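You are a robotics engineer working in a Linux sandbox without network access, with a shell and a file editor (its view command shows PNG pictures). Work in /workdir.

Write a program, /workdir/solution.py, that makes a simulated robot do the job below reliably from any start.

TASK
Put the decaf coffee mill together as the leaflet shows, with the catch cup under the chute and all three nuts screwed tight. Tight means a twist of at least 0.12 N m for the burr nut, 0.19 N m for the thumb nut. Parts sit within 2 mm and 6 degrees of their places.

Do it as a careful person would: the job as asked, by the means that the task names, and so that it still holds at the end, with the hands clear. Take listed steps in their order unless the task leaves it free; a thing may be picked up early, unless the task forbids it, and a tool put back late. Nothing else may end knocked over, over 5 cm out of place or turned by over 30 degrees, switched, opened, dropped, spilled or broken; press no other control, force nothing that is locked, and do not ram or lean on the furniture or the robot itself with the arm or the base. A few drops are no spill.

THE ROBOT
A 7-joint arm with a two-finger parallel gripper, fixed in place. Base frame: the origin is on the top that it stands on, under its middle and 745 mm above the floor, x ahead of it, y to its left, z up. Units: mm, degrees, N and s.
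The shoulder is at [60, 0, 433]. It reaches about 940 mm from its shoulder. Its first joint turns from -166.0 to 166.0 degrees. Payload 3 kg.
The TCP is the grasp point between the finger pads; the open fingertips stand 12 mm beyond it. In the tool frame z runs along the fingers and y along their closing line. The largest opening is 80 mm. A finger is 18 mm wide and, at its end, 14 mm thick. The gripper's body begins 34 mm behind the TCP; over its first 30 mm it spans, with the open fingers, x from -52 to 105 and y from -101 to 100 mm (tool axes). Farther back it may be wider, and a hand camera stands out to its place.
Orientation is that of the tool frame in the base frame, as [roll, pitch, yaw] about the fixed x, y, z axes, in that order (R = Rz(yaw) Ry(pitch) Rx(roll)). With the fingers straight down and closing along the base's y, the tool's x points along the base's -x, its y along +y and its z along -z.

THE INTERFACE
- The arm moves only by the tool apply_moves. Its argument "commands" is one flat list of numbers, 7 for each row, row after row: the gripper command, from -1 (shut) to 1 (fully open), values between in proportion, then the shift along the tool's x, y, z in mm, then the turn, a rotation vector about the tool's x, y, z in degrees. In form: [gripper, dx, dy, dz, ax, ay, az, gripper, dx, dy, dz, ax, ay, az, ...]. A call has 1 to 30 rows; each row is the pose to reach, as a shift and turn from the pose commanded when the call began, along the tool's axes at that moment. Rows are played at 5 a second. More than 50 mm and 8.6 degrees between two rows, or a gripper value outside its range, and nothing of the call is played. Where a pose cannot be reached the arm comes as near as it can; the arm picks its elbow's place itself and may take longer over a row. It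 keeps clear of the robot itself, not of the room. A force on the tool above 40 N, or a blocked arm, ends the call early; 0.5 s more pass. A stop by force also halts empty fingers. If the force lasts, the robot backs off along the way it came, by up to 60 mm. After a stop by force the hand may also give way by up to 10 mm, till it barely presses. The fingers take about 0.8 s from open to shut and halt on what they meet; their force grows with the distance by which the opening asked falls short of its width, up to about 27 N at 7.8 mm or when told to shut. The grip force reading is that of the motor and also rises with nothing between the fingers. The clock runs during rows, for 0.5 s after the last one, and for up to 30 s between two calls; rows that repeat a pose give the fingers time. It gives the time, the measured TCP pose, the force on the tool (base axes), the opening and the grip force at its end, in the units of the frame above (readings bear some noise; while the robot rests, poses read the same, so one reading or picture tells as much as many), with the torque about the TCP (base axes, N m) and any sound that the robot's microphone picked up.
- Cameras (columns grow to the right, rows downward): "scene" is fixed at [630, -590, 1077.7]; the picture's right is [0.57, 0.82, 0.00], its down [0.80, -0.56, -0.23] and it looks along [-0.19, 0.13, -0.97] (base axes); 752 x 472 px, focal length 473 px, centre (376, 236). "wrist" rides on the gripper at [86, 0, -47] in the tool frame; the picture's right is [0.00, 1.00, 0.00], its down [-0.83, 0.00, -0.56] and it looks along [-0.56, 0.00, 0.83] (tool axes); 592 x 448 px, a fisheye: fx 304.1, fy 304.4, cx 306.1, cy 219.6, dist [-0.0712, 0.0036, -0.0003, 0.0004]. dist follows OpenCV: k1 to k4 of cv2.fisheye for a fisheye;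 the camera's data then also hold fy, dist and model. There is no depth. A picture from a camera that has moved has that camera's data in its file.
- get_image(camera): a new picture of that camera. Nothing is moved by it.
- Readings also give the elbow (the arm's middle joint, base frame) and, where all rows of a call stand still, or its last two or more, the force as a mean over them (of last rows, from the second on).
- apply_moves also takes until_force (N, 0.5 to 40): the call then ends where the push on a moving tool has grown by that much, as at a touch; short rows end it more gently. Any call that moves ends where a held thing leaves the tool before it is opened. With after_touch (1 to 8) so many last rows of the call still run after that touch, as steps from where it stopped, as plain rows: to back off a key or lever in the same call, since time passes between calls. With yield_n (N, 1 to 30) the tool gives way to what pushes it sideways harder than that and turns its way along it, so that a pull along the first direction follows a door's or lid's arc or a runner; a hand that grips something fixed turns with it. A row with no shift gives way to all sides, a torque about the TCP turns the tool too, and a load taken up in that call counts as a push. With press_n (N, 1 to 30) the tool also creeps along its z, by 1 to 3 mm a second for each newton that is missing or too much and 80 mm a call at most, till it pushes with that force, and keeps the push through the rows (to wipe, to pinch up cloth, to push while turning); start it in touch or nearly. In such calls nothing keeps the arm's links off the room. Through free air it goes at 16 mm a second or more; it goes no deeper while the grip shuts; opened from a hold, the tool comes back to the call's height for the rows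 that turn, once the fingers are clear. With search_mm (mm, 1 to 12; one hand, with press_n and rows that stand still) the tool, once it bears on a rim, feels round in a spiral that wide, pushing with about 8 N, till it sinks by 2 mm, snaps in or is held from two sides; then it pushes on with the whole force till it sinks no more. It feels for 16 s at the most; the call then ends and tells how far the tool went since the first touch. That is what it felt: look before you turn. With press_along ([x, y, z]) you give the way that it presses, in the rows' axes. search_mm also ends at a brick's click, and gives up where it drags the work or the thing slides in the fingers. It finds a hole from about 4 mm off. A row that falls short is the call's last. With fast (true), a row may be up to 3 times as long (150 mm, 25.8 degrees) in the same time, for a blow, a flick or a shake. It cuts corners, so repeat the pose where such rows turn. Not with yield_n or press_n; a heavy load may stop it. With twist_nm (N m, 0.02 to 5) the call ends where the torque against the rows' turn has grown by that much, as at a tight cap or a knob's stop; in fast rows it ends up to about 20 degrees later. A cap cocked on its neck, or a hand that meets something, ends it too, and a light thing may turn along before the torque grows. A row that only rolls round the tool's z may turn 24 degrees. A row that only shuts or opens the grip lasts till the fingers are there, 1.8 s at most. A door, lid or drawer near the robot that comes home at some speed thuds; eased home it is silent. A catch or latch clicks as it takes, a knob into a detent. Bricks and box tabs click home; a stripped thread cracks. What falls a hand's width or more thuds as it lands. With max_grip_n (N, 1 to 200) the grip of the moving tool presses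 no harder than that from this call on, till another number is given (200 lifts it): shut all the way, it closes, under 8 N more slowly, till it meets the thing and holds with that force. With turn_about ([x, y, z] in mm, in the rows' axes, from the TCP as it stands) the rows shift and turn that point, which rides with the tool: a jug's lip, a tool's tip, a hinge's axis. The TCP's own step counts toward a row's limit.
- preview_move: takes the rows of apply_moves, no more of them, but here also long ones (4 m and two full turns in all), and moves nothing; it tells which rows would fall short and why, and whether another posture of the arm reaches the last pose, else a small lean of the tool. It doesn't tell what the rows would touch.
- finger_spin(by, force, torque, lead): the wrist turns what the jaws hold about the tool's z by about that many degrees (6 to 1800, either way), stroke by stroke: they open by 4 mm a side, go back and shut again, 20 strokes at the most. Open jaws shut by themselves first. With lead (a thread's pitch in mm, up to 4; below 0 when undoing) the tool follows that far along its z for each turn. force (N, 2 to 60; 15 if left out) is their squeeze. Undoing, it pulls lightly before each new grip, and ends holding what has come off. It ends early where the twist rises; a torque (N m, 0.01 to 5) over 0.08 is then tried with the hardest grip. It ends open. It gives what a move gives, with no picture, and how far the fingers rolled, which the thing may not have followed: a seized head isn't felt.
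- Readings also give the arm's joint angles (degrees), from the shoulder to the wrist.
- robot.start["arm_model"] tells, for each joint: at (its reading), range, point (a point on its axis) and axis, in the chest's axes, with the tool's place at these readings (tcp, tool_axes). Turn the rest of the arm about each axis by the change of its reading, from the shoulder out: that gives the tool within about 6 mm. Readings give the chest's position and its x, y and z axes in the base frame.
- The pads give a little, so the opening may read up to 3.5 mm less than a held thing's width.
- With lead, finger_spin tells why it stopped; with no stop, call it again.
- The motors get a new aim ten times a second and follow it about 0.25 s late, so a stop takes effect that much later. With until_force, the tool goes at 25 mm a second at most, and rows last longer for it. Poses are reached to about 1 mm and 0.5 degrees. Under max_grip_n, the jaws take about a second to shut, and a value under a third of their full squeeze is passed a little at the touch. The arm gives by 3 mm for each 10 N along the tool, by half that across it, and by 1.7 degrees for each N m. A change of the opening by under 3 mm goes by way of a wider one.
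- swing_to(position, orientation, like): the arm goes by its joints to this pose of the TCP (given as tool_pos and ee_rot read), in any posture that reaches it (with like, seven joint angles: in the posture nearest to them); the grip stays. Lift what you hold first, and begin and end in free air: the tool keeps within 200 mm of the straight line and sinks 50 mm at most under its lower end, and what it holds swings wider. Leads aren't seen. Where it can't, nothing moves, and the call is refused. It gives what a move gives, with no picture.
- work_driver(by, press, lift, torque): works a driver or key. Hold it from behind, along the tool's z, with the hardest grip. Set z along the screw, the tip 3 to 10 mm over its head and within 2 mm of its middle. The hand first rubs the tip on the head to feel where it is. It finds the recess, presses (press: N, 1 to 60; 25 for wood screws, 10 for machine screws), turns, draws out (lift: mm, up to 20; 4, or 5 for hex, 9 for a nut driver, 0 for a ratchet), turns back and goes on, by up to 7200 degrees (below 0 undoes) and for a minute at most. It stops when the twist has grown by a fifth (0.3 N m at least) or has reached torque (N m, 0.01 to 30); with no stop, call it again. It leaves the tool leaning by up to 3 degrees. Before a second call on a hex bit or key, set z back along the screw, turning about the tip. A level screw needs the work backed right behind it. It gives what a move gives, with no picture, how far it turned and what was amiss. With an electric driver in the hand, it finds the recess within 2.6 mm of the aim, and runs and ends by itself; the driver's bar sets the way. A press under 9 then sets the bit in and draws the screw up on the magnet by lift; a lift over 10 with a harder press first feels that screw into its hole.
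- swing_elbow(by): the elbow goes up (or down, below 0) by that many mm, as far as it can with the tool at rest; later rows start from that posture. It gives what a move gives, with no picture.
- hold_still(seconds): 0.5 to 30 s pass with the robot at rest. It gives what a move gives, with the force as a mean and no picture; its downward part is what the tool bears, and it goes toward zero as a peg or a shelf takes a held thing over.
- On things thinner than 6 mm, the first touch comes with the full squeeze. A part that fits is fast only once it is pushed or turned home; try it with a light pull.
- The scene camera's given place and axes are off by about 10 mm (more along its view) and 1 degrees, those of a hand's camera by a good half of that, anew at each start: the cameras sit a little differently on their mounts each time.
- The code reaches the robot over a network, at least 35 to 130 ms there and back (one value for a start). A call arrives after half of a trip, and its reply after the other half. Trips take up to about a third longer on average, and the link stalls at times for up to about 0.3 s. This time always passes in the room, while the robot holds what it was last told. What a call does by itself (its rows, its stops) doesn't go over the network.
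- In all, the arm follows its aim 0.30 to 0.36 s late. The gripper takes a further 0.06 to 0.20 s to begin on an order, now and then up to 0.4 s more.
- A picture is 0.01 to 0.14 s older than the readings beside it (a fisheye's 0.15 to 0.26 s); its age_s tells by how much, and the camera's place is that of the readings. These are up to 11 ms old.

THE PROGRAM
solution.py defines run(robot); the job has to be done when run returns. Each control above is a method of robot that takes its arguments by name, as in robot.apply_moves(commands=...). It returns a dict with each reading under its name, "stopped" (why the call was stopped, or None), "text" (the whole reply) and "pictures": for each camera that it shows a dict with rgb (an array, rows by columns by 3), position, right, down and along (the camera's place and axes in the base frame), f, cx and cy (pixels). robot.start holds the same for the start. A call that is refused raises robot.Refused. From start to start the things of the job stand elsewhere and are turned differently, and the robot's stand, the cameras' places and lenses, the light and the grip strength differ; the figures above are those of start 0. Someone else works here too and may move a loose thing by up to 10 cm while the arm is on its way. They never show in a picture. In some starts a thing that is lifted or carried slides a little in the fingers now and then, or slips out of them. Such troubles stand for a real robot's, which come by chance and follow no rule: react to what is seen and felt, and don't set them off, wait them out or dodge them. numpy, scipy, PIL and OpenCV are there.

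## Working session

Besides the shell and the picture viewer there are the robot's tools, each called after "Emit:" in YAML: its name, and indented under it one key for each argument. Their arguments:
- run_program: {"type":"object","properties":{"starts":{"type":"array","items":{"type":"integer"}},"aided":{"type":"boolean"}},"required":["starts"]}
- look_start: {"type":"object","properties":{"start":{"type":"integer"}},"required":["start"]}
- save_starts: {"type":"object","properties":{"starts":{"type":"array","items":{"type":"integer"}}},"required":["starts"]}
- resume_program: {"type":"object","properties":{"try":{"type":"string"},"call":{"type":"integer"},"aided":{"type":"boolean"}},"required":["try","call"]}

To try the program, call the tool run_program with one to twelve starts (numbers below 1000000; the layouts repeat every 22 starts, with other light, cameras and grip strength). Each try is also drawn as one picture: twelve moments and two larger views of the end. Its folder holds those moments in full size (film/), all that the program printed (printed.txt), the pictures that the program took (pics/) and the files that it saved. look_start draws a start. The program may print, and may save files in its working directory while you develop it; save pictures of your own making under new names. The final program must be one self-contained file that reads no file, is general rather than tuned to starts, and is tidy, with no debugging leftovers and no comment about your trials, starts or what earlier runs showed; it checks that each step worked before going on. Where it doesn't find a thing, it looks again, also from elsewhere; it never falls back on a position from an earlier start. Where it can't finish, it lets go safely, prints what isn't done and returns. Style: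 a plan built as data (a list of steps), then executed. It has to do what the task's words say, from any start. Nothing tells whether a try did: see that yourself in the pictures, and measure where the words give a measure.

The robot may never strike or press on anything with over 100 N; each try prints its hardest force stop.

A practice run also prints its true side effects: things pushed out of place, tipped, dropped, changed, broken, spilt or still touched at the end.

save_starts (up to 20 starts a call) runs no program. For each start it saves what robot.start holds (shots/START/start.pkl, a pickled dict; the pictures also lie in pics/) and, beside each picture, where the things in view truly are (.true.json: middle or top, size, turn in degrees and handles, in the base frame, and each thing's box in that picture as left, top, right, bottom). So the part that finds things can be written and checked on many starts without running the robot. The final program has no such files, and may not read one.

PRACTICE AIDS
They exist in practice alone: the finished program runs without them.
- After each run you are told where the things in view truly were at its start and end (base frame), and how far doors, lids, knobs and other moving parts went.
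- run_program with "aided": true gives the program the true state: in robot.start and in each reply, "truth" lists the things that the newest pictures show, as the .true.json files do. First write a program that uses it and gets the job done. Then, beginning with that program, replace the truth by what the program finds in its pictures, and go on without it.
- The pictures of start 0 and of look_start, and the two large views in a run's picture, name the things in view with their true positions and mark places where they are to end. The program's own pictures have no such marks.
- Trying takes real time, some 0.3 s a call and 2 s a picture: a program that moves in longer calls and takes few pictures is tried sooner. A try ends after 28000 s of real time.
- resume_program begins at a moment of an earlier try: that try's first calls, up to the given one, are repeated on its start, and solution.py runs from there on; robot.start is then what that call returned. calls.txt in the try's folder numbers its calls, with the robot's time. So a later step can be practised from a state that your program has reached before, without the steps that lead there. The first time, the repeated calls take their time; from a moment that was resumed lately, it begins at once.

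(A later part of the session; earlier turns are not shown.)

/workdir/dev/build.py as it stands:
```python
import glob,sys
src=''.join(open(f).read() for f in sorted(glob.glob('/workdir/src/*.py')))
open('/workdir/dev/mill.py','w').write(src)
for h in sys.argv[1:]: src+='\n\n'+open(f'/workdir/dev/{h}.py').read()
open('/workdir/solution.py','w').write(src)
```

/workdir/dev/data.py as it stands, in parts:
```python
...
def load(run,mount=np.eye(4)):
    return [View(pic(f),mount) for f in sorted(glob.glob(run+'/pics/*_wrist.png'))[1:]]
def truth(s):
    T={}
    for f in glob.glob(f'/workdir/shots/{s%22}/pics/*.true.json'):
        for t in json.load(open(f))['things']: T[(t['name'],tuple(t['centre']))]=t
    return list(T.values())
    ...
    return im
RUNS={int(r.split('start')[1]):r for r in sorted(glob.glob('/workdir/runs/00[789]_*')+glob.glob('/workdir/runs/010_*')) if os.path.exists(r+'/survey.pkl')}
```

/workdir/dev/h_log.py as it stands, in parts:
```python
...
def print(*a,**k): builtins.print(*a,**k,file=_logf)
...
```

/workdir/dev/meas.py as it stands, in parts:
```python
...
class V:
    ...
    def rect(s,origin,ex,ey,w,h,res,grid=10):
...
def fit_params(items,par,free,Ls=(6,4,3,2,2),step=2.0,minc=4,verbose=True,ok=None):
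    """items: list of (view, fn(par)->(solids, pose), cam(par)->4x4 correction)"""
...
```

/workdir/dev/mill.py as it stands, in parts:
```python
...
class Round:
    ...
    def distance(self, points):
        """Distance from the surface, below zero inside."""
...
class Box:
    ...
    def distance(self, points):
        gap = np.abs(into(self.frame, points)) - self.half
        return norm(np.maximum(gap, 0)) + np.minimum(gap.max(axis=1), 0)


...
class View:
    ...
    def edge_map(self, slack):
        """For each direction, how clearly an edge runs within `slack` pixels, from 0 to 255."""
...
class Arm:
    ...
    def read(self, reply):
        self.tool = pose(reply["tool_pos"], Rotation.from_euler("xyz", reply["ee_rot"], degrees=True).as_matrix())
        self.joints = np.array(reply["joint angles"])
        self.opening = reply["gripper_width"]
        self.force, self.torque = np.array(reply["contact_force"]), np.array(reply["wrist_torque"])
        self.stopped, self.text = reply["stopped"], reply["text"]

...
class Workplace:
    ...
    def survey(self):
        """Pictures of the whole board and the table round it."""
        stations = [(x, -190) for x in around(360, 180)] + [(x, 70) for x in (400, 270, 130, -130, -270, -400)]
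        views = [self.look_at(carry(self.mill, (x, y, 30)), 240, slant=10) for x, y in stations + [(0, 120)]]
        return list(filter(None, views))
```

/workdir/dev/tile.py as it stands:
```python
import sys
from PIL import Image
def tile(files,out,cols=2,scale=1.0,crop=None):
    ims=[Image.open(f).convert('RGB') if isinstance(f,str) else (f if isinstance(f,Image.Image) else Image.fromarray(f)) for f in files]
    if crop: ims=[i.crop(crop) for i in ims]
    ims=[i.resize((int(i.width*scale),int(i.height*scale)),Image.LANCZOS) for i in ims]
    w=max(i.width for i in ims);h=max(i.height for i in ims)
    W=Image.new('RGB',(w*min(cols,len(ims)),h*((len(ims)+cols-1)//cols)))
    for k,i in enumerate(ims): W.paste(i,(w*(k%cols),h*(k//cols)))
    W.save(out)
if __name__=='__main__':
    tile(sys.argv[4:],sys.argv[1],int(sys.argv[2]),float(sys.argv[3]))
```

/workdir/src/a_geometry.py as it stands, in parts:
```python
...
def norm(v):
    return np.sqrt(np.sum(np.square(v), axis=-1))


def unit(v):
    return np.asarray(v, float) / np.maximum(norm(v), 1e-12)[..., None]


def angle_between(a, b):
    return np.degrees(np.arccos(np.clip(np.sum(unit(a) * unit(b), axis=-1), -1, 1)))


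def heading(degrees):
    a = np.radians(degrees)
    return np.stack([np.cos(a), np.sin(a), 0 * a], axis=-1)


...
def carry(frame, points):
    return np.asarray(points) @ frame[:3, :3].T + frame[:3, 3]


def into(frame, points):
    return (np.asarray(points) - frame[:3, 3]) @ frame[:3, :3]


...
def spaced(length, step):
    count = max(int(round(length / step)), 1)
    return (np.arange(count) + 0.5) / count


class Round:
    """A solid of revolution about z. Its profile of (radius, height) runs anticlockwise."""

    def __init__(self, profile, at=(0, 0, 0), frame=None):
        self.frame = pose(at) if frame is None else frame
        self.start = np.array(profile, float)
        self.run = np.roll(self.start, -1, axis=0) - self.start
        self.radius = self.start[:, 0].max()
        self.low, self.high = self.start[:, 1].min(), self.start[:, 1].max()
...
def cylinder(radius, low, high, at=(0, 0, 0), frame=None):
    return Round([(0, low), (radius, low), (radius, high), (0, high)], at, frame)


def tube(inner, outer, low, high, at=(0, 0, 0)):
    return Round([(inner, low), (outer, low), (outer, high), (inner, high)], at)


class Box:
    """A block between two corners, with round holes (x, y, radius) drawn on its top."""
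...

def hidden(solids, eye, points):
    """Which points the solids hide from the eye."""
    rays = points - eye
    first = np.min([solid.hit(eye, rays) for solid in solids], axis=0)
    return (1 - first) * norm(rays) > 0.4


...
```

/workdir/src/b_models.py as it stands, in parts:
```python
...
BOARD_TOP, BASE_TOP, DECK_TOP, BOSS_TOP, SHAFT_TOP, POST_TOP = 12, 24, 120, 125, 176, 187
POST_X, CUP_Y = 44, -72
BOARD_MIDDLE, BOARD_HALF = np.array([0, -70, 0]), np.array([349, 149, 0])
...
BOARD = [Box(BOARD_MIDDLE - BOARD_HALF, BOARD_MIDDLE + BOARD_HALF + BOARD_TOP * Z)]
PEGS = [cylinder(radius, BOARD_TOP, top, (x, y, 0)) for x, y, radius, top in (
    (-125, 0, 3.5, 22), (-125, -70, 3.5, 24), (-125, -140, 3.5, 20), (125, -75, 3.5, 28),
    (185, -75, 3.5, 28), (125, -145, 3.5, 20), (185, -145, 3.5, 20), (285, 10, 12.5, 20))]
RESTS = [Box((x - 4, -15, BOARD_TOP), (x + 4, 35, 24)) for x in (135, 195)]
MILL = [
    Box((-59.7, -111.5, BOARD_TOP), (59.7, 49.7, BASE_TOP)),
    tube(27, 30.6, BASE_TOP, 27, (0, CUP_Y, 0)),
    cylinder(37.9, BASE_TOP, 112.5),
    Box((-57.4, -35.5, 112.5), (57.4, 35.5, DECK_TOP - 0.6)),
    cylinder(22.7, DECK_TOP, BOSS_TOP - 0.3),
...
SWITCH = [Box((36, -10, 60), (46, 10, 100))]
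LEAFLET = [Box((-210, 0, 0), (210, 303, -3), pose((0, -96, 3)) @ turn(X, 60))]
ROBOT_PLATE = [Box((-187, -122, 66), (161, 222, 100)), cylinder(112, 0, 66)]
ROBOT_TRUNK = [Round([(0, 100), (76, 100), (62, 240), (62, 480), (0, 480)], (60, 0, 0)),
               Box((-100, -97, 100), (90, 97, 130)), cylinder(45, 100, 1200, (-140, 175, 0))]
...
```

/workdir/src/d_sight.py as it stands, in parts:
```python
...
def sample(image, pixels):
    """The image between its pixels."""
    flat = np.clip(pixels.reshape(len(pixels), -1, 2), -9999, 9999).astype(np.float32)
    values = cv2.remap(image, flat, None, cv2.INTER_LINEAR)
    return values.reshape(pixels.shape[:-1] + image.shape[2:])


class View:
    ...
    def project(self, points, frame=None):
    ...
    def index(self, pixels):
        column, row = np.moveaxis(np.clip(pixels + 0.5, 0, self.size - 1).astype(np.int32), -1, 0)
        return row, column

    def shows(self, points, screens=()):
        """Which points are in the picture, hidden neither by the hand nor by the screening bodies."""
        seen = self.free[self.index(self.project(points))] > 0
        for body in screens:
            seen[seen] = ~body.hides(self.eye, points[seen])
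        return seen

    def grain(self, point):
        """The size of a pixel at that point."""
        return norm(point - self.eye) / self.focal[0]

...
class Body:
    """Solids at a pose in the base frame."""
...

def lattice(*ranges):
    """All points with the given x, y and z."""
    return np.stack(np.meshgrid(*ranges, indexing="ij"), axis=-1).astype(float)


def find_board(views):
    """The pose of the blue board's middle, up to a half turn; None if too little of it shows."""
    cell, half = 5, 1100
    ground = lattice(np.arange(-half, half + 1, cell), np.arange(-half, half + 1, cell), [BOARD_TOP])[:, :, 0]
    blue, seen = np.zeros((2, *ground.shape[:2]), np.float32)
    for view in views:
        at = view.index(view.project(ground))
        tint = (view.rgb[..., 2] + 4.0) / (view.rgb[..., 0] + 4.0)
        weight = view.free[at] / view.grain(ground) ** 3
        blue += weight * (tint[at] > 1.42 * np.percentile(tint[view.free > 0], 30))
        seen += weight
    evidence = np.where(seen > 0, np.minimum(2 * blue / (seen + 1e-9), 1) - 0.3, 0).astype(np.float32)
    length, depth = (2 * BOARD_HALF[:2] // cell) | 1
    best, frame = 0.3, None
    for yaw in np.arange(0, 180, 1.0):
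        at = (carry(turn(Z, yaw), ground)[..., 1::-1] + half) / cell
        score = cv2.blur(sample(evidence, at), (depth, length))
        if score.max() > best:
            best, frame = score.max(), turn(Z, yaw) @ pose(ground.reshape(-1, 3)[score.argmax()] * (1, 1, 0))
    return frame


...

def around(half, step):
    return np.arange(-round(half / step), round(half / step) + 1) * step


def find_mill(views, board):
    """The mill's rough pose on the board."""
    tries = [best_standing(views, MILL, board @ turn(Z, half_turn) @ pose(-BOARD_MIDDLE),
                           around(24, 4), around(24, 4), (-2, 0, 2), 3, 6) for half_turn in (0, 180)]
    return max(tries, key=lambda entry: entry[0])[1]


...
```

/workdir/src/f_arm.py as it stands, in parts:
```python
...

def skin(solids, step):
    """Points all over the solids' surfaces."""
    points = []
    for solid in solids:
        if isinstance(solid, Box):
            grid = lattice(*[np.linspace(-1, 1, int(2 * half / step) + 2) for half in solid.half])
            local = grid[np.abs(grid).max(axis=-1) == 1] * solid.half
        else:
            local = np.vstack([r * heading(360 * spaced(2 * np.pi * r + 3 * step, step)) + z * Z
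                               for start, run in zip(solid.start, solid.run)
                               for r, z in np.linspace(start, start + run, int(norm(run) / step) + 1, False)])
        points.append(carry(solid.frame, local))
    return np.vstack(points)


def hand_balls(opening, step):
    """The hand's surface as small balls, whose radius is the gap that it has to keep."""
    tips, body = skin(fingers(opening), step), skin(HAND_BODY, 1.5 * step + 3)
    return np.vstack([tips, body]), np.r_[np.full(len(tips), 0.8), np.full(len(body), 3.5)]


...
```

View /workdir/v/a.png

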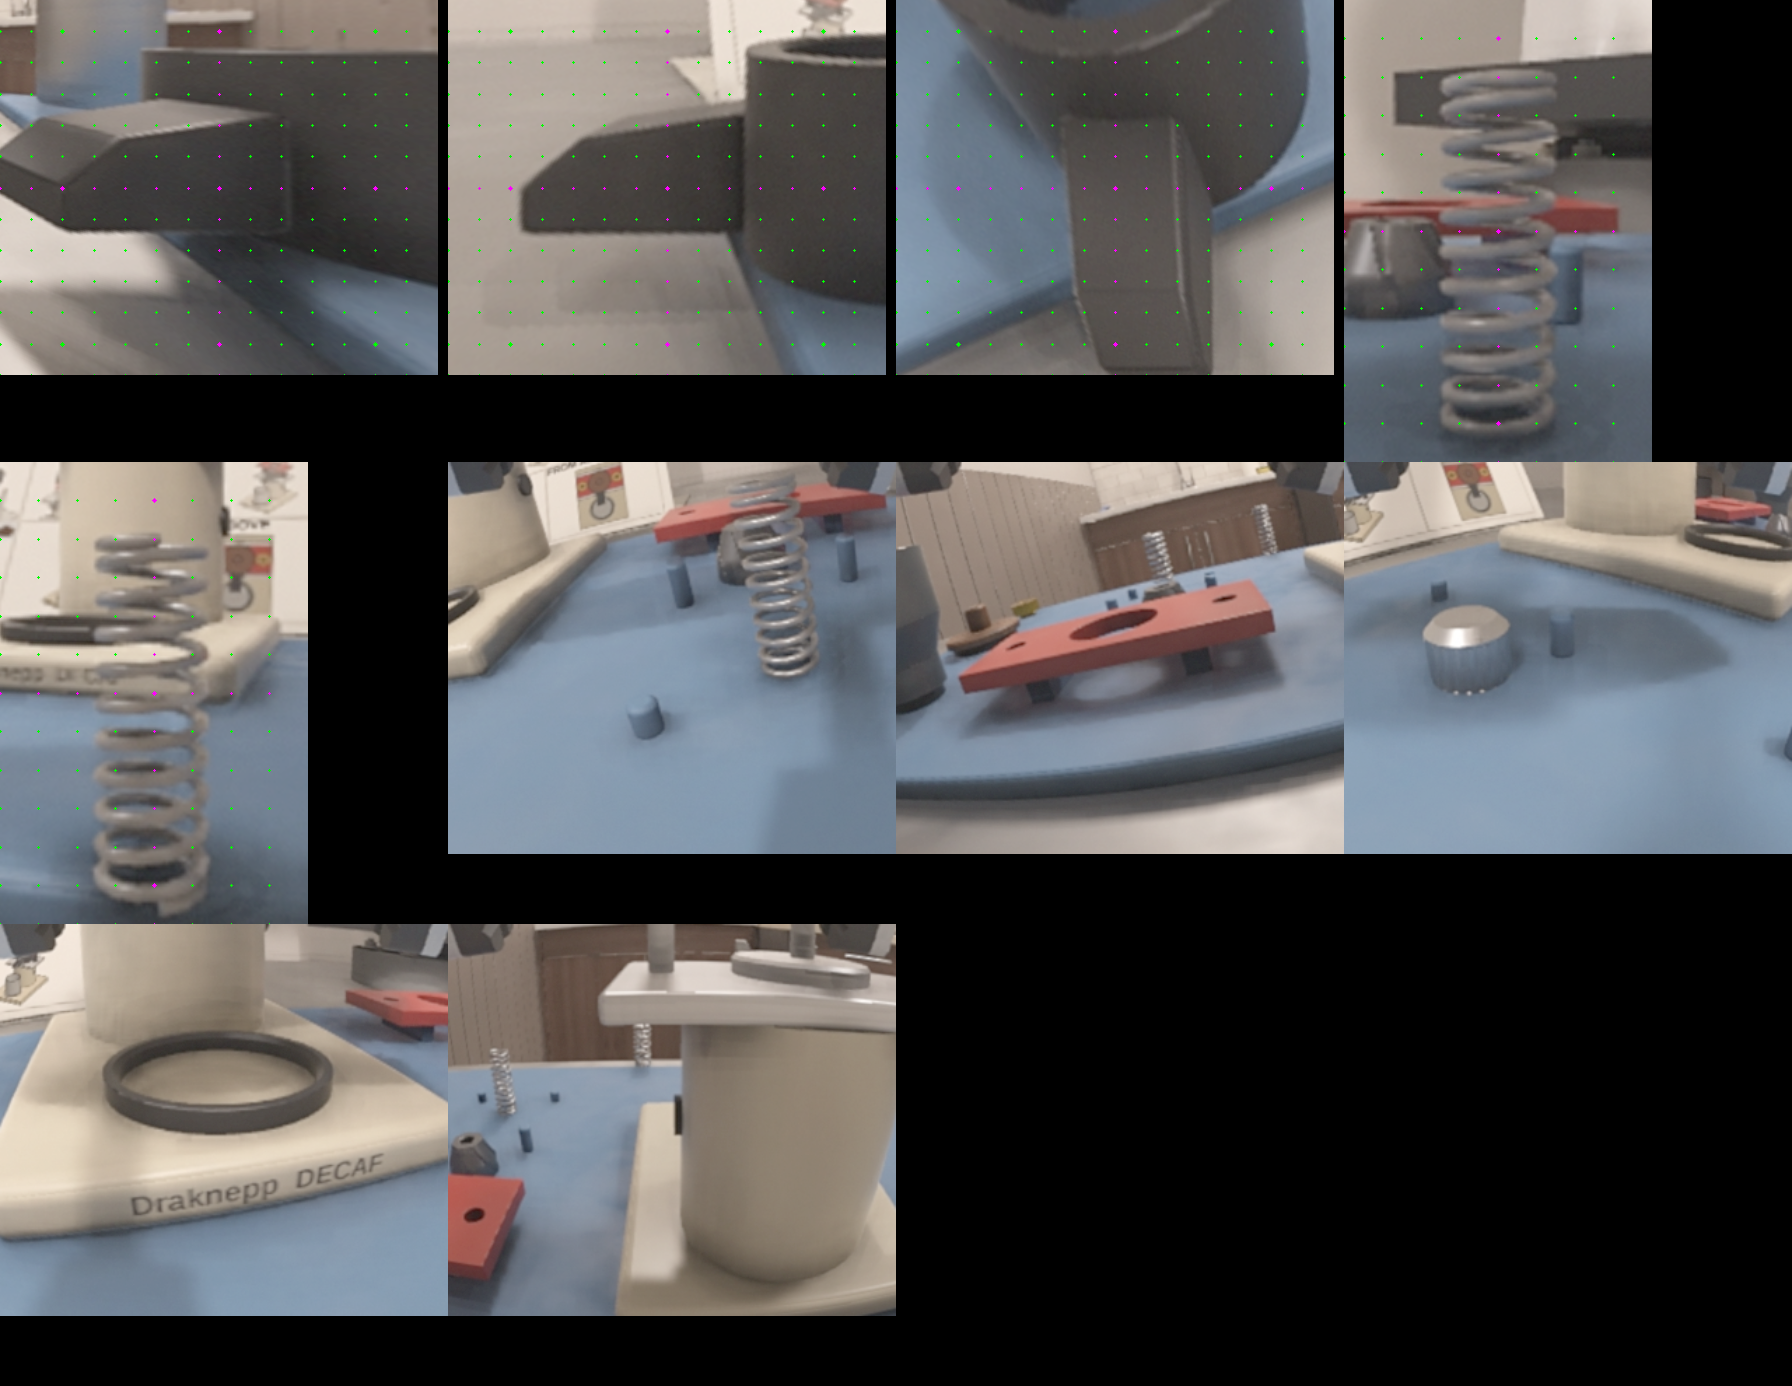

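```bash
cd /workdir; python3 - <<'E'
s=open('src/a_geometry.py').read()
s=s.replace('''def hidden(solids, eye, points):''','''class Prism(Box):
    """A convex profile of (y, z), anticlockwise, drawn out along x."""

    def __init__(self, profile, half_width):
        super().__init__((-half_width, *np.min(profile, axis=0)), (half_width, *np.max(profile, axis=0)))
        corners = np.insert(profile, 0, 0, axis=1) - self.middle
        runs, side = np.roll(corners, -1, axis=0) - corners, half_width * X
        self.normals = np.vstack([unit(np.cross(runs, X)), X, -X])
        self.levels = np.sum(self.normals * np.vstack([corners, side, -side]), axis=1)
        self.lines = [*zip(corners - side, runs), *zip(corners + side, runs), *((c - side, 2 * side) for c in corners)]

    def edges(self, eye, step):
        points, along = zip(*[(start + share * run, unit(run)) for start, run in self.lines
                              for share in spaced(norm(run), step)])
        return carry(self.frame, points), np.array(along)

    def hit(self, eye, rays):
        rate = rays @ self.normals.T + 1e-12
        t = (self.levels - self.normals @ into(self.frame, eye)) / rate
        enter, leave = np.where(rate < 0, t, -np.inf).max(axis=1), np.where(rate > 0, t, np.inf).min(axis=1)
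        return np.where((enter < leave) & (enter > 0), enter, np.inf)


class Coil(Round):
    """A right-handed coil of wire."""

    def __init__(self, radius, wire, height, turns):
        super().__init__([(radius - wire, 0), (radius + wire, 0), (radius + wire, height), (radius - wire, height)])
        self.wire, self.turns = wire, turns

    def edges(self, eye, step):
        radius = self.radius - self.wire
        share = spaced(2 * np.pi * radius * self.turns, 1.5 * step)
        out = heading(360 * self.turns * share)
        rise = np.interp(share, (0, 0.08, 0.92, 1), (0, 0.05, 0.95, 1))
        core = radius * out + (self.wire + rise * (self.high - 2 * self.wire))[:, None] * Z
        along = unit(2 * np.pi * radius * np.cross(Z, out) + self.high / self.turns * Z)
        aside = self.wire * unit(np.cross(along, core - eye))
        return np.vstack([core - aside, core + aside]), np.vstack([along, along])

    def hit(self, eye, rays):
        return super().hit(eye, rays) + 5 * self.wire / norm(rays)


def hidden(solids, eye, points):''')
open('src/a_geometry.py','w').write(s)
s=open('src/b_models.py').read()
s=s.replace("tube(27, 30.6, BASE_TOP, 27, (0, CUP_Y, 0))","tube(27.3, 30.6, BASE_TOP, 28, (0, CUP_Y, 0))")
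open('src/b_models.py','w').write(s)
E
python3 dev/build.py
cat > dev/p4.py <<'E'
from meas import *
M,mount,S=pickle.load(open('/workdir/runs/010_start11/low.pkl','rb'))
class P(dict):
    __getattr__=dict.__getitem__
VS=[V(p) for _,p in S]
for v in VS: v.frame=v.given@mount
def fit(par,fn,c,dmax=170,free=None):
    vs=[v for v in VS if norm(v.frame[:3,3]-carry(M,c))<dmax and angle_between(v.frame[:3,2],carry(M,c)-v.frame[:3,3])<45]
    if not vs: return print('none',c)
    f=lambda p:(fn(P(p)),M)
    par=fit_params([(v,f,lambda p:mount) for v in vs],par,free or list(par),Ls=(7,5,4,3,2,2),step=0.7,minc=2,verbose=False)
    print(len(vs),' '.join(f'{k}={v:.2f}' for k,v in par.items()))
for x,y,r,t in ((-125, 0, 3.5, 19), (-125, -70, 3.5, 24), (-125, -140, 3.5, 20), (125, -75, 3.5, 28),(185, -75, 3.5, 28), (125, -145, 3.5, 20), (185, -145, 3.5, 20)):
    fit(dict(x=x,y=y,r=r,t=t),lambda p:[cylinder(p.r,12,p.t,(p.x,p.y,0))],(x,y,t),200)
fit(dict(ri=27.3,r=30.6,t=28.5,y=-72,x=0),lambda p:[tube(p.ri,p.r,24,p.t,(p.x,p.y,0))],(0,-72,26),220)
fit(dict(ri=27.3,r=30.6,rc=28.5,t=28.5,y=-72,x=0),lambda p:[Round([(p.ri,24),(p.r,24),(p.r,p.t),(p.rc,p.t)],(p.x,p.y,0))],(0,-72,26),220)
v=VS[21]
ims=[v.rect(carry(M,(165,y,20)),M[:3,0],Z,130,40,0.2,5) for y in (25,30)]
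v=VS[54]; ims.append(v.rect(carry(M,(0,0,155)),M[:3,0],Z,130,80,0.2,5)); ims.append(v.rect(carry(M,(0,-35.5,125)),M[:3,0],Z,130,40,0.2,5))
tile(ims,'/workdir/v/a.png',2)
E
cd dev; python3 p4.py
```

```text
7 x=-124.96 y=0.70 r=3.48 t=18.83
5 x=-124.87 y=-70.09 r=3.45 t=24.00
6 x=-125.15 y=-140.22 r=3.32 t=18.98
13 x=124.79 y=-75.17 r=3.46 t=27.09
14 x=185.28 y=-75.01 r=3.44 t=26.97
9 x=124.90 y=-145.00 r=3.50 t=18.81
8 x=185.32 y=-145.02 r=3.45 t=18.77
6 ri=26.90 r=30.55 t=27.31 y=-72.60 x=-0.27
6 ri=30.25 r=30.54 rc=26.95 t=27.28 y=-72.55 x=-0.23
```

View /workdir/v/a.png

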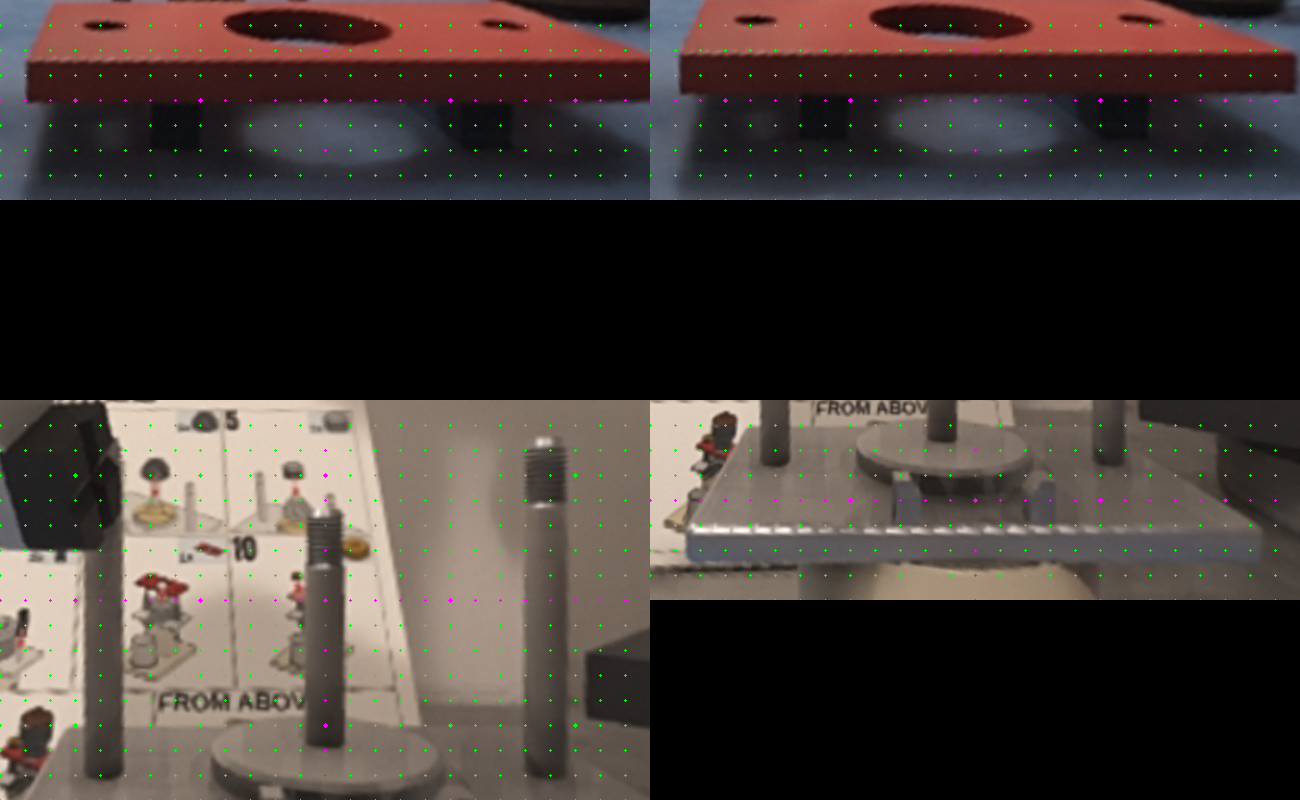

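```bash
cd /workdir; python3 - <<'E'
s=open('src/b_models.py').read()
s=s.replace("tube(27.3, 30.6, BASE_TOP, 28, (0, CUP_Y, 0))","tube(27, 30.6, BASE_TOP, 27.2, (0, CUP_Y, 0))").replace("44, -72","44, -72.2")
s=s.replace('''    (-125, 0, 3.5, 22), (-125, -70, 3.5, 24), (-125, -140, 3.5, 20), (125, -75, 3.5, 28),
    (185, -75, 3.5, 28), (125, -145, 3.5, 20), (185, -145, 3.5, 20), (285, 10, 12.5, 20))]''','''    (-125, 0, 3.5, 19), (-125, -70, 3.5, 24), (-125, -140, 3.5, 19), (125, -75, 3.5, 27),
    (185, -75, 3.5, 27), (125, -145, 3.5, 19), (185, -145, 3.5, 19), (285, 10, 12.5, 20))]''')
open('src/b_models.py','w').write(s)
E
cat > src/c_parts.py <<'E'


@dataclass(eq=False)
class Kind:
    """A kind of part. Its frame has the origin in the middle of its underside, and z up."""
    name: str
    solids: list
    tint: str
    band: tuple              # where the pads hold it: width, lowest and highest z
    balance: float           # the height of its centre of mass
    period: int = 0          # the turn about z after which it looks the same; 0 if it is round
    keyed: bool = False      # whether that turn matters at its place
    reversible: bool = False

    def __post_init__(self):
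        self.skin = skin(self.solids, 4)
        self.height = self.skin[:, 2].max()
        self.middle = self.height / 2 * Z


CUP = Kind("catch cup", [Round([(0, 0), (26.1, 0), (26.1, 62), (24.6, 62), (24.6, 2), (0, 2)])],
           "grey", (52, 0, 62), 26)
SWEEPER = Kind("sweeper wheel", [Round([(4.6, 0), (21, 0), (21, 3.5), (9, 3.5), (9, 15.7), (4.6, 15.7)])],
               "brass", (18, 8, 16), 4.5)
CONE = Kind("cone burr", [Round([(4.5, 0), (14.8, 0), (14.8, 6.5), (9.4, 20), (4.5, 20)])],
            "grey", (29.6, 0, 6.5), 8.5)
BURR_NUT = Kind("burr nut", [Round([(4.5, 0), (11, 0), (11, 12.8), (8, 15.9), (0, 15.9), (0, 14.5), (4.5, 14.5)])],
                "grey", (22, 0, 12.8), 8)
CHAMBER = Kind("burr chamber", [tube(24.2, 29, 0, 31.9), Prism([(-64, 3), (-27, 3), (-27, 22), (-54, 18), (-64, 10)], 9.5)],
               "grey", (58, 0, 32), 14.5, period=360, keyed=True)
RING = Kind("ring burr", [Round([(17.5, 0), (22.6, 0), (22.6, 8), (27, 8), (27, 21.9), (16.8, 21.9)])],
            "grey", (54, 8, 22), 12.5)
SPRING = Kind("spring", [Coil(6.3, 1, 46, 10)], "grey", (14.6, 0, 46), 23, period=360, reversible=True)
PLATE = Kind("bridge plate", [Box((-58, -28, 0), (58, 28, 7.8), holes=[(0, 0, 18), (-POST_X, 0, 4.8), (POST_X, 0, 4.8)])],
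             "red", (56, 0, 8), 4, period=180, keyed=True, reversible=True)
HOPPER = Kind("hopper", [Round([(14, 0), (17, 0), (17, 6.7), (20.8, 6.7), (20.8, 22.2), (30, 42.6), (30, 78.9),
                                (27.5, 78.9), (27.5, 43), (14, 21)])], "grey", (60, 43, 79), 40)
LID = Kind("hopper lid", [Round([(0, 0), (26, 0), (26, 7), (30, 7), (30, 11), (28.6, 12.9), (8.8, 12.9), (8.8, 29.1),
                                 (6.8, 31), (0, 31)])], "wood", (17.6, 13, 29), 8.7)
THUMB_NUT = Kind("thumb nut", [Round([(4.6, 0), (7.6, 0), (7.6, 4), (12.85, 4), (12.85, 14), (4.6, 14)])],
                 "brass", (25.7, 4, 14), 8.3)
STOCK = [CUP, SWEEPER, CONE, BURR_NUT, CHAMBER, RING, SPRING, SPRING, PLATE, THUMB_NUT, THUMB_NUT, HOPPER, LID]
E
python3 - <<'E'
import re
f=open('/workdir/src/f_arm.py').read()
i=f.index('def skin(');j=f.index('def hand_balls')
sk=f[i:j]; f=f[:i]+f[j:]
open('/workdir/src/f_arm.py','w').write(f)
d=open('/workdir/src/d_sight.py').read()
i=d.index('def lattice(');j=d.index('def find_board'); la=d[i:j]; d=d[:i]+d[j:]
i=d.index('def around(');j=d.index('def find_mill'); ar=d[i:j]; d=d[:i]+d[j:]
open('/workdir/src/d_sight.py','w').write(d)
a=open('/workdir/src/a_geometry.py').read()
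a=a.replace('class Round:',ar+la+'class Round:')+'\n\n'+sk.rstrip()+'\n'
open('/workdir/src/a_geometry.py','w').write(a)
E
python3 dev/build.py h_log h_survey
cat >> dev/data.py <<'E'
def scene(s):
    r=RUNS[s]; d=pickle.load(open(r+'/survey.pkl','rb')); M=d['mill']
    fixed=[Body(ROBOT_TRUNK),Body(ROBOT_PLATE),Body(BOARD,M),Body(PEGS+RESTS,M),Body(MILL+SWITCH,M),Body(LEAFLET,d['leaflet'])]
    return load(r,d['mount']),M,fixed
E
cat > dev/f1.py <<'E'
from data import *
def fmap(views,mill,fixed):
    cell=2.5
    g=lattice(np.arange(-600,601,cell),np.arange(-350,301,cell),[0])[:,:,0]
    level=(np.abs(g-BOARD_MIDDLE)<=BOARD_HALF).all(-1); g[...,2]=level*12
    G=carry(mill,g)
    tot=np.zeros(g.shape[:2]); wt=np.zeros(g.shape[:2]); col=np.zeros(g.shape)
    for v in views:
        P=G[::2,::2]; ok=v.shows(P.reshape(-1,3)+0.5*Z,[fixed[k] for k in (0,1,2,4,5)]).reshape(P.shape[:2])
        ok=cv2.erode(cv2.resize(ok.astype(np.uint8),g.shape[1::-1],interpolation=cv2.INTER_NEAREST),np.ones((3,3)))
        w=ok*(v.eye[2]/norm(G-v.eye))**2/v.grain(G)**2
        px=v.project(G)
        rgb=sample(v.rgb,px)
        bg=cv2.medianBlur(rgb,61)
        L=np.log((rgb+8.0)/(bg+8.0)); lum=L.mean(-1); chroma=norm(L-lum[...,None])
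        img=np.log(cv2.GaussianBlur(v.rgb.astype(np.float32),(0,0),0.7).mean(2)+10)
        rough=sample(cv2.morphologyEx(img,cv2.MORPH_GRADIENT,np.ones((5,5))),px)
        e=np.clip(np.max([chroma/0.2,-lum/0.9,lum/0.4,rough/0.3],0),0,1)
        tot+=w*e; wt+=w; col+=w[...,None]*rgb
    return tot/(wt+0.3),col/(wt[...,None]+1e-9),g
ims=[]
for s in eval(sys.argv[1]):
    vs,M,fixed=scene(s); t=time.time(); e,col,g=fmap(vs,M,fixed); print(time.time()-t)
    a=cv2.applyColorMap((255*e).astype(np.uint8),cv2.COLORMAP_TURBO)[...,::-1].copy()
    for t in truth(s):
        p=(into(M,t['centre'])[:2]-g[0,0,:2])/2.5; cv2.circle(a,(int(p[1]),int(p[0])),1,(255,255,255),-1)
    ims+=[np.rot90(a),np.rot90(col.astype(np.uint8))]
tile(ims,'/workdir/v/a.png',4,0.95)
E
cd dev; python3 f1.py "[0,3,5,8,13,16,18,21]"
```

```text
1.2678475379943848
1.1253151893615723
1.1134819984436035
1.0457665920257568
1.1392176151275635
1.1064186096191406
1.0419507026672363
1.101341962814331
```

View /workdir/v/a.png

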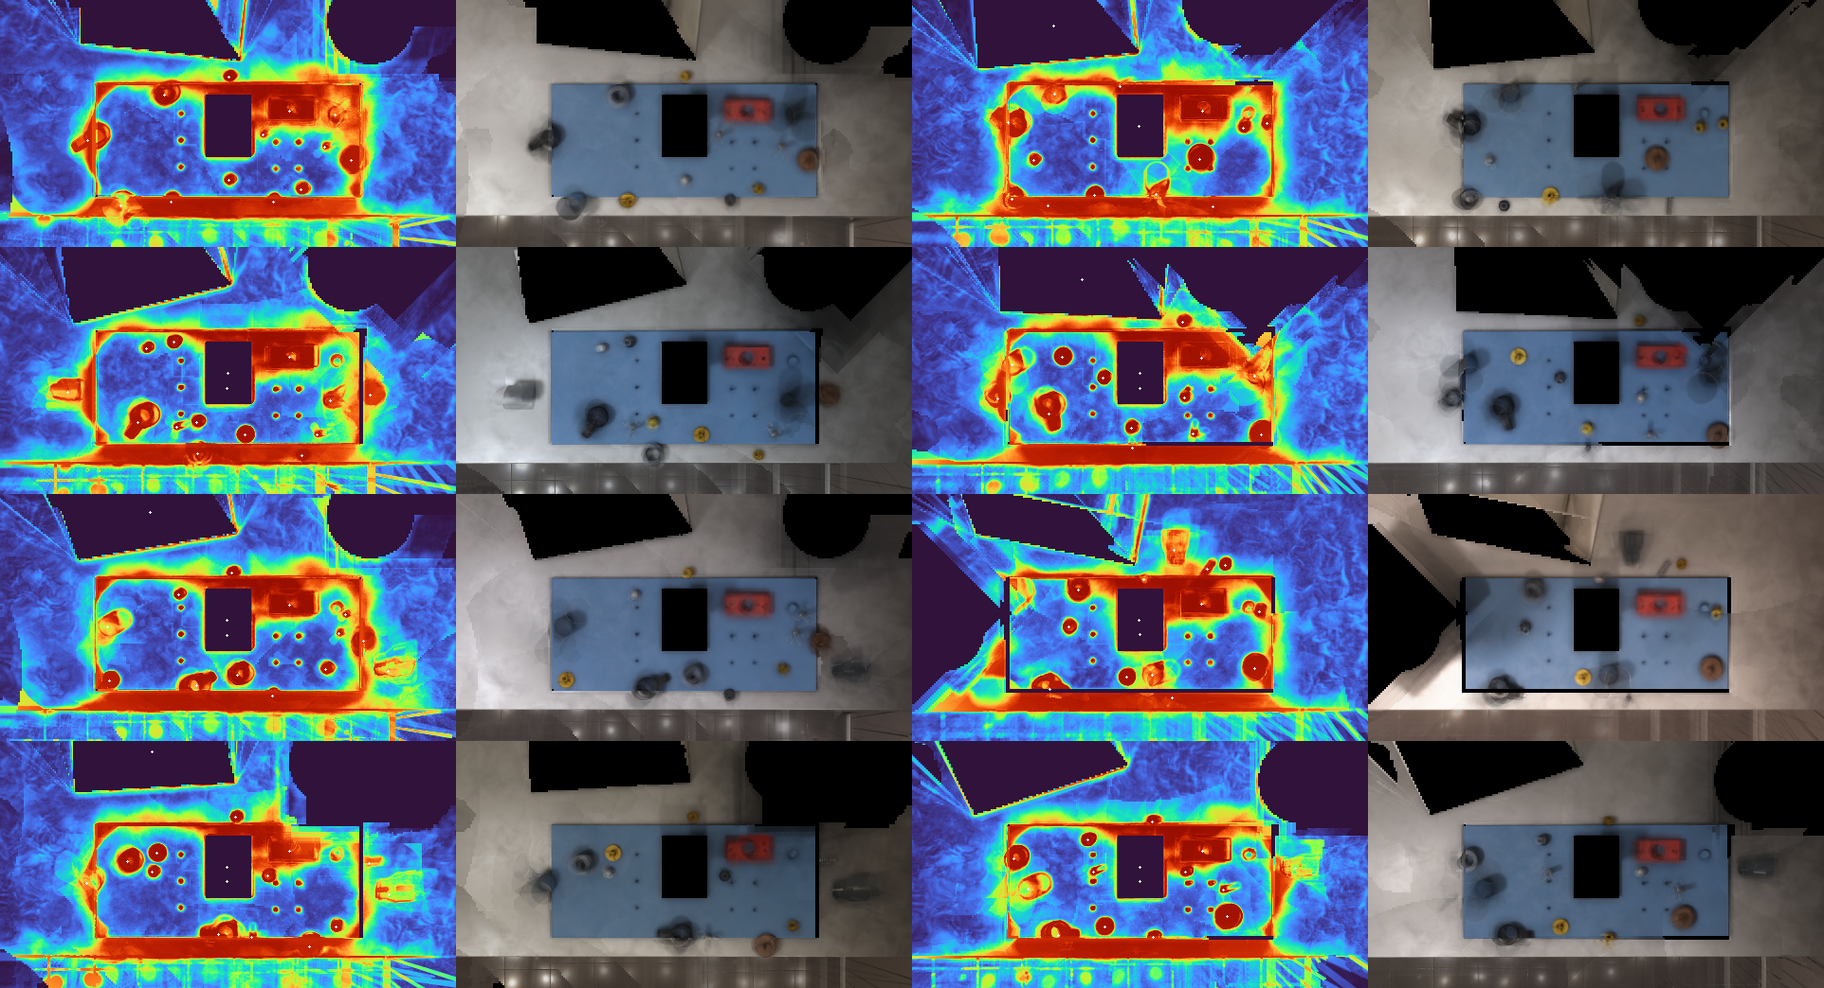

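Emit:
run_program:
  starts: [19]

```text
start 19: the program ran to its end; ended at 85 s after 64 calls; force stops 0; side effects: none; picture: runs/011_start19/film.png
truly, at the start (base frame, mm): catch cup middle [616.0, 57.0, 43.0], turned -131.0 degrees; sweeper wheel middle [583.0, 163.0, 15.0], turned -152.0 degrees; cone burr middle [567.0, -201.0, 22.0], turned -130.0 degrees; burr chamber middle [526.0, -93.0, 28.0], turned -98.0 degrees; ring burr middle [295.0, -24.0, 17.0], turned 159.0 degrees; bridge plate middle [279.0, 124.0, 28.0], turned 135.0 degrees; spring middle [536.0, 83.0, 35.0], turned -172.0 degrees; spring middle [412.0, 146.0, 35.0], turned -41.0 degrees; hopper middle [202.0, 216.0, 52.0], turned 135.0 degrees; hopper lid middle [374.0, 368.0, 25.0], turned 41.0 degrees; burr nut middle [655.0, -134.0, 20.0], turned -65.0 degrees; thumb nut middle [231.0, 46.0, 7.0], turned 106.0 degrees; thumb nut middle [443.0, 301.0, 10.0], turned -97.0 degrees; mill base middle [425.0, 36.0, 100.0], turned 135.0 degrees; blue parts board middle [453.0, 64.0, 14.0], turned 135.0 degrees
truly, at the end (base frame, mm): catch cup middle [616.0, 57.0, 43.0], turned -131.0 degrees; sweeper wheel middle [583.0, 163.0, 15.0], turned -152.0 degrees; cone burr middle [567.0, -201.0, 22.0], turned -130.0 degrees; burr chamber middle [526.0, -93.0, 28.0], turned -98.0 degrees; ring burr middle [295.0, -24.0, 17.0], turned 159.0 degrees; bridge plate middle [279.0, 124.0, 28.0], turned 135.0 degrees; spring middle [536.0, 83.0, 35.0], turned -172.0 degrees; spring middle [412.0, 146.0, 35.0], turned -41.0 degrees; hopper middle [202.0, 216.0, 52.0], turned 135.0 degrees; hopper lid middle [374.0, 368.0, 25.0], turned 41.0 degrees; burr nut middle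 [655.0, -134.0, 20.0], turned -65.0 degrees; thumb nut middle [231.0, 46.0, 7.0], turned 106.0 degrees; thumb nut middle [443.0, 301.0, 10.0], turned -97.0 degrees; mill base middle [425.0, 36.0, 100.0], turned 135.0 degrees; blue parts board middle [453.0, 64.0, 14.0], turned 135.0 degrees; coffee mill leaflet middle [397.0, -355.0, 133.0], turned 127.0 degrees
mill [425.49  36.85   0.  ] 134.89064105068448 mount [ 1.13  4.93  5.93 -0.25  0.46 -0.13] leaflet [ 398.23 -355.57] 126.98074557968289 9 12 53.812286376953125 14.907358941
```

```bash
cd /workdir; sed -i 's#runs/010_\*#runs/011_*#' dev/data.py; cat > dev/f1.py <<'E'
from data import *
def fmap(views,mill,fixed):
    cell=2
    g=lattice(np.arange(-600,600,cell),np.arange(-300,300,cell),[0])[:,:,0]
    coarse=cv2.resize(g,None,fx=0.2,fy=0.2,interpolation=cv2.INTER_AREA); size=g.shape[1::-1]
    C=carry(mill,coarse); W=[];E=[]
    for v in views:
        ok=v.shows(C.reshape(-1,3)+20*Z,[fixed[k] for k in (0,1,4,5)]).reshape(C.shape[:2])
        w=cv2.erode(ok.astype(np.uint8),np.ones((2,2)))*(v.eye[2]/norm(C-v.eye))**2/v.grain(C)**2
        W.append(cv2.resize(np.minimum(w,1.5).astype(np.float32),size)); E.append(np.dstack([v.edge_map(1).max(0)*v.free/255,v.free]).astype(np.float32))
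    best=np.zeros(g.shape[:2]); hz=np.zeros(g.shape[:2])
    for z in np.arange(6,96,2.):
        acc=0
        for v,w,e in zip(views,W,E):
            acc=acc+w[...,None]*cv2.remap(e,cv2.resize(v.project(C+z*Z).astype(np.float32),size),None,cv2.INTER_LINEAR)
        sc=acc[...,0]/(acc[...,1]+0.3)
        m=sc>0.4; P=carry(mill,g[m]+z*Z)
        d=np.min([s.distance(into(b.frame,P)) for b in fixed for s in b.solids],0)
        sc[m]*=d>5
        hz[sc>best]=z; best=np.maximum(best,sc)
    return best,hz,g
ims=[]
for s in eval(sys.argv[1]):
    vs,M,fixed=scene(s); t=time.time(); e,hz,g=fmap(vs,M,fixed); print(time.time()-t)
    a=cv2.applyColorMap((255*np.clip((e-0.4)/0.45,0,1)).astype(np.uint8),cv2.COLORMAP_TURBO)[...,::-1].copy()
    ims+=[np.rot90(a)]
tile(ims,'/workdir/v/a.png',3,1)
E
cd dev; python3 f1.py "[0,3,5,8,13,16,18,21,19]"
```

```text
4.2949817180633545
4.38485050201416
4.464741230010986
4.701333999633789
4.579271078109741
4.245307207107544
3.8597962856292725
4.3985679149627686
4.611190319061279
```

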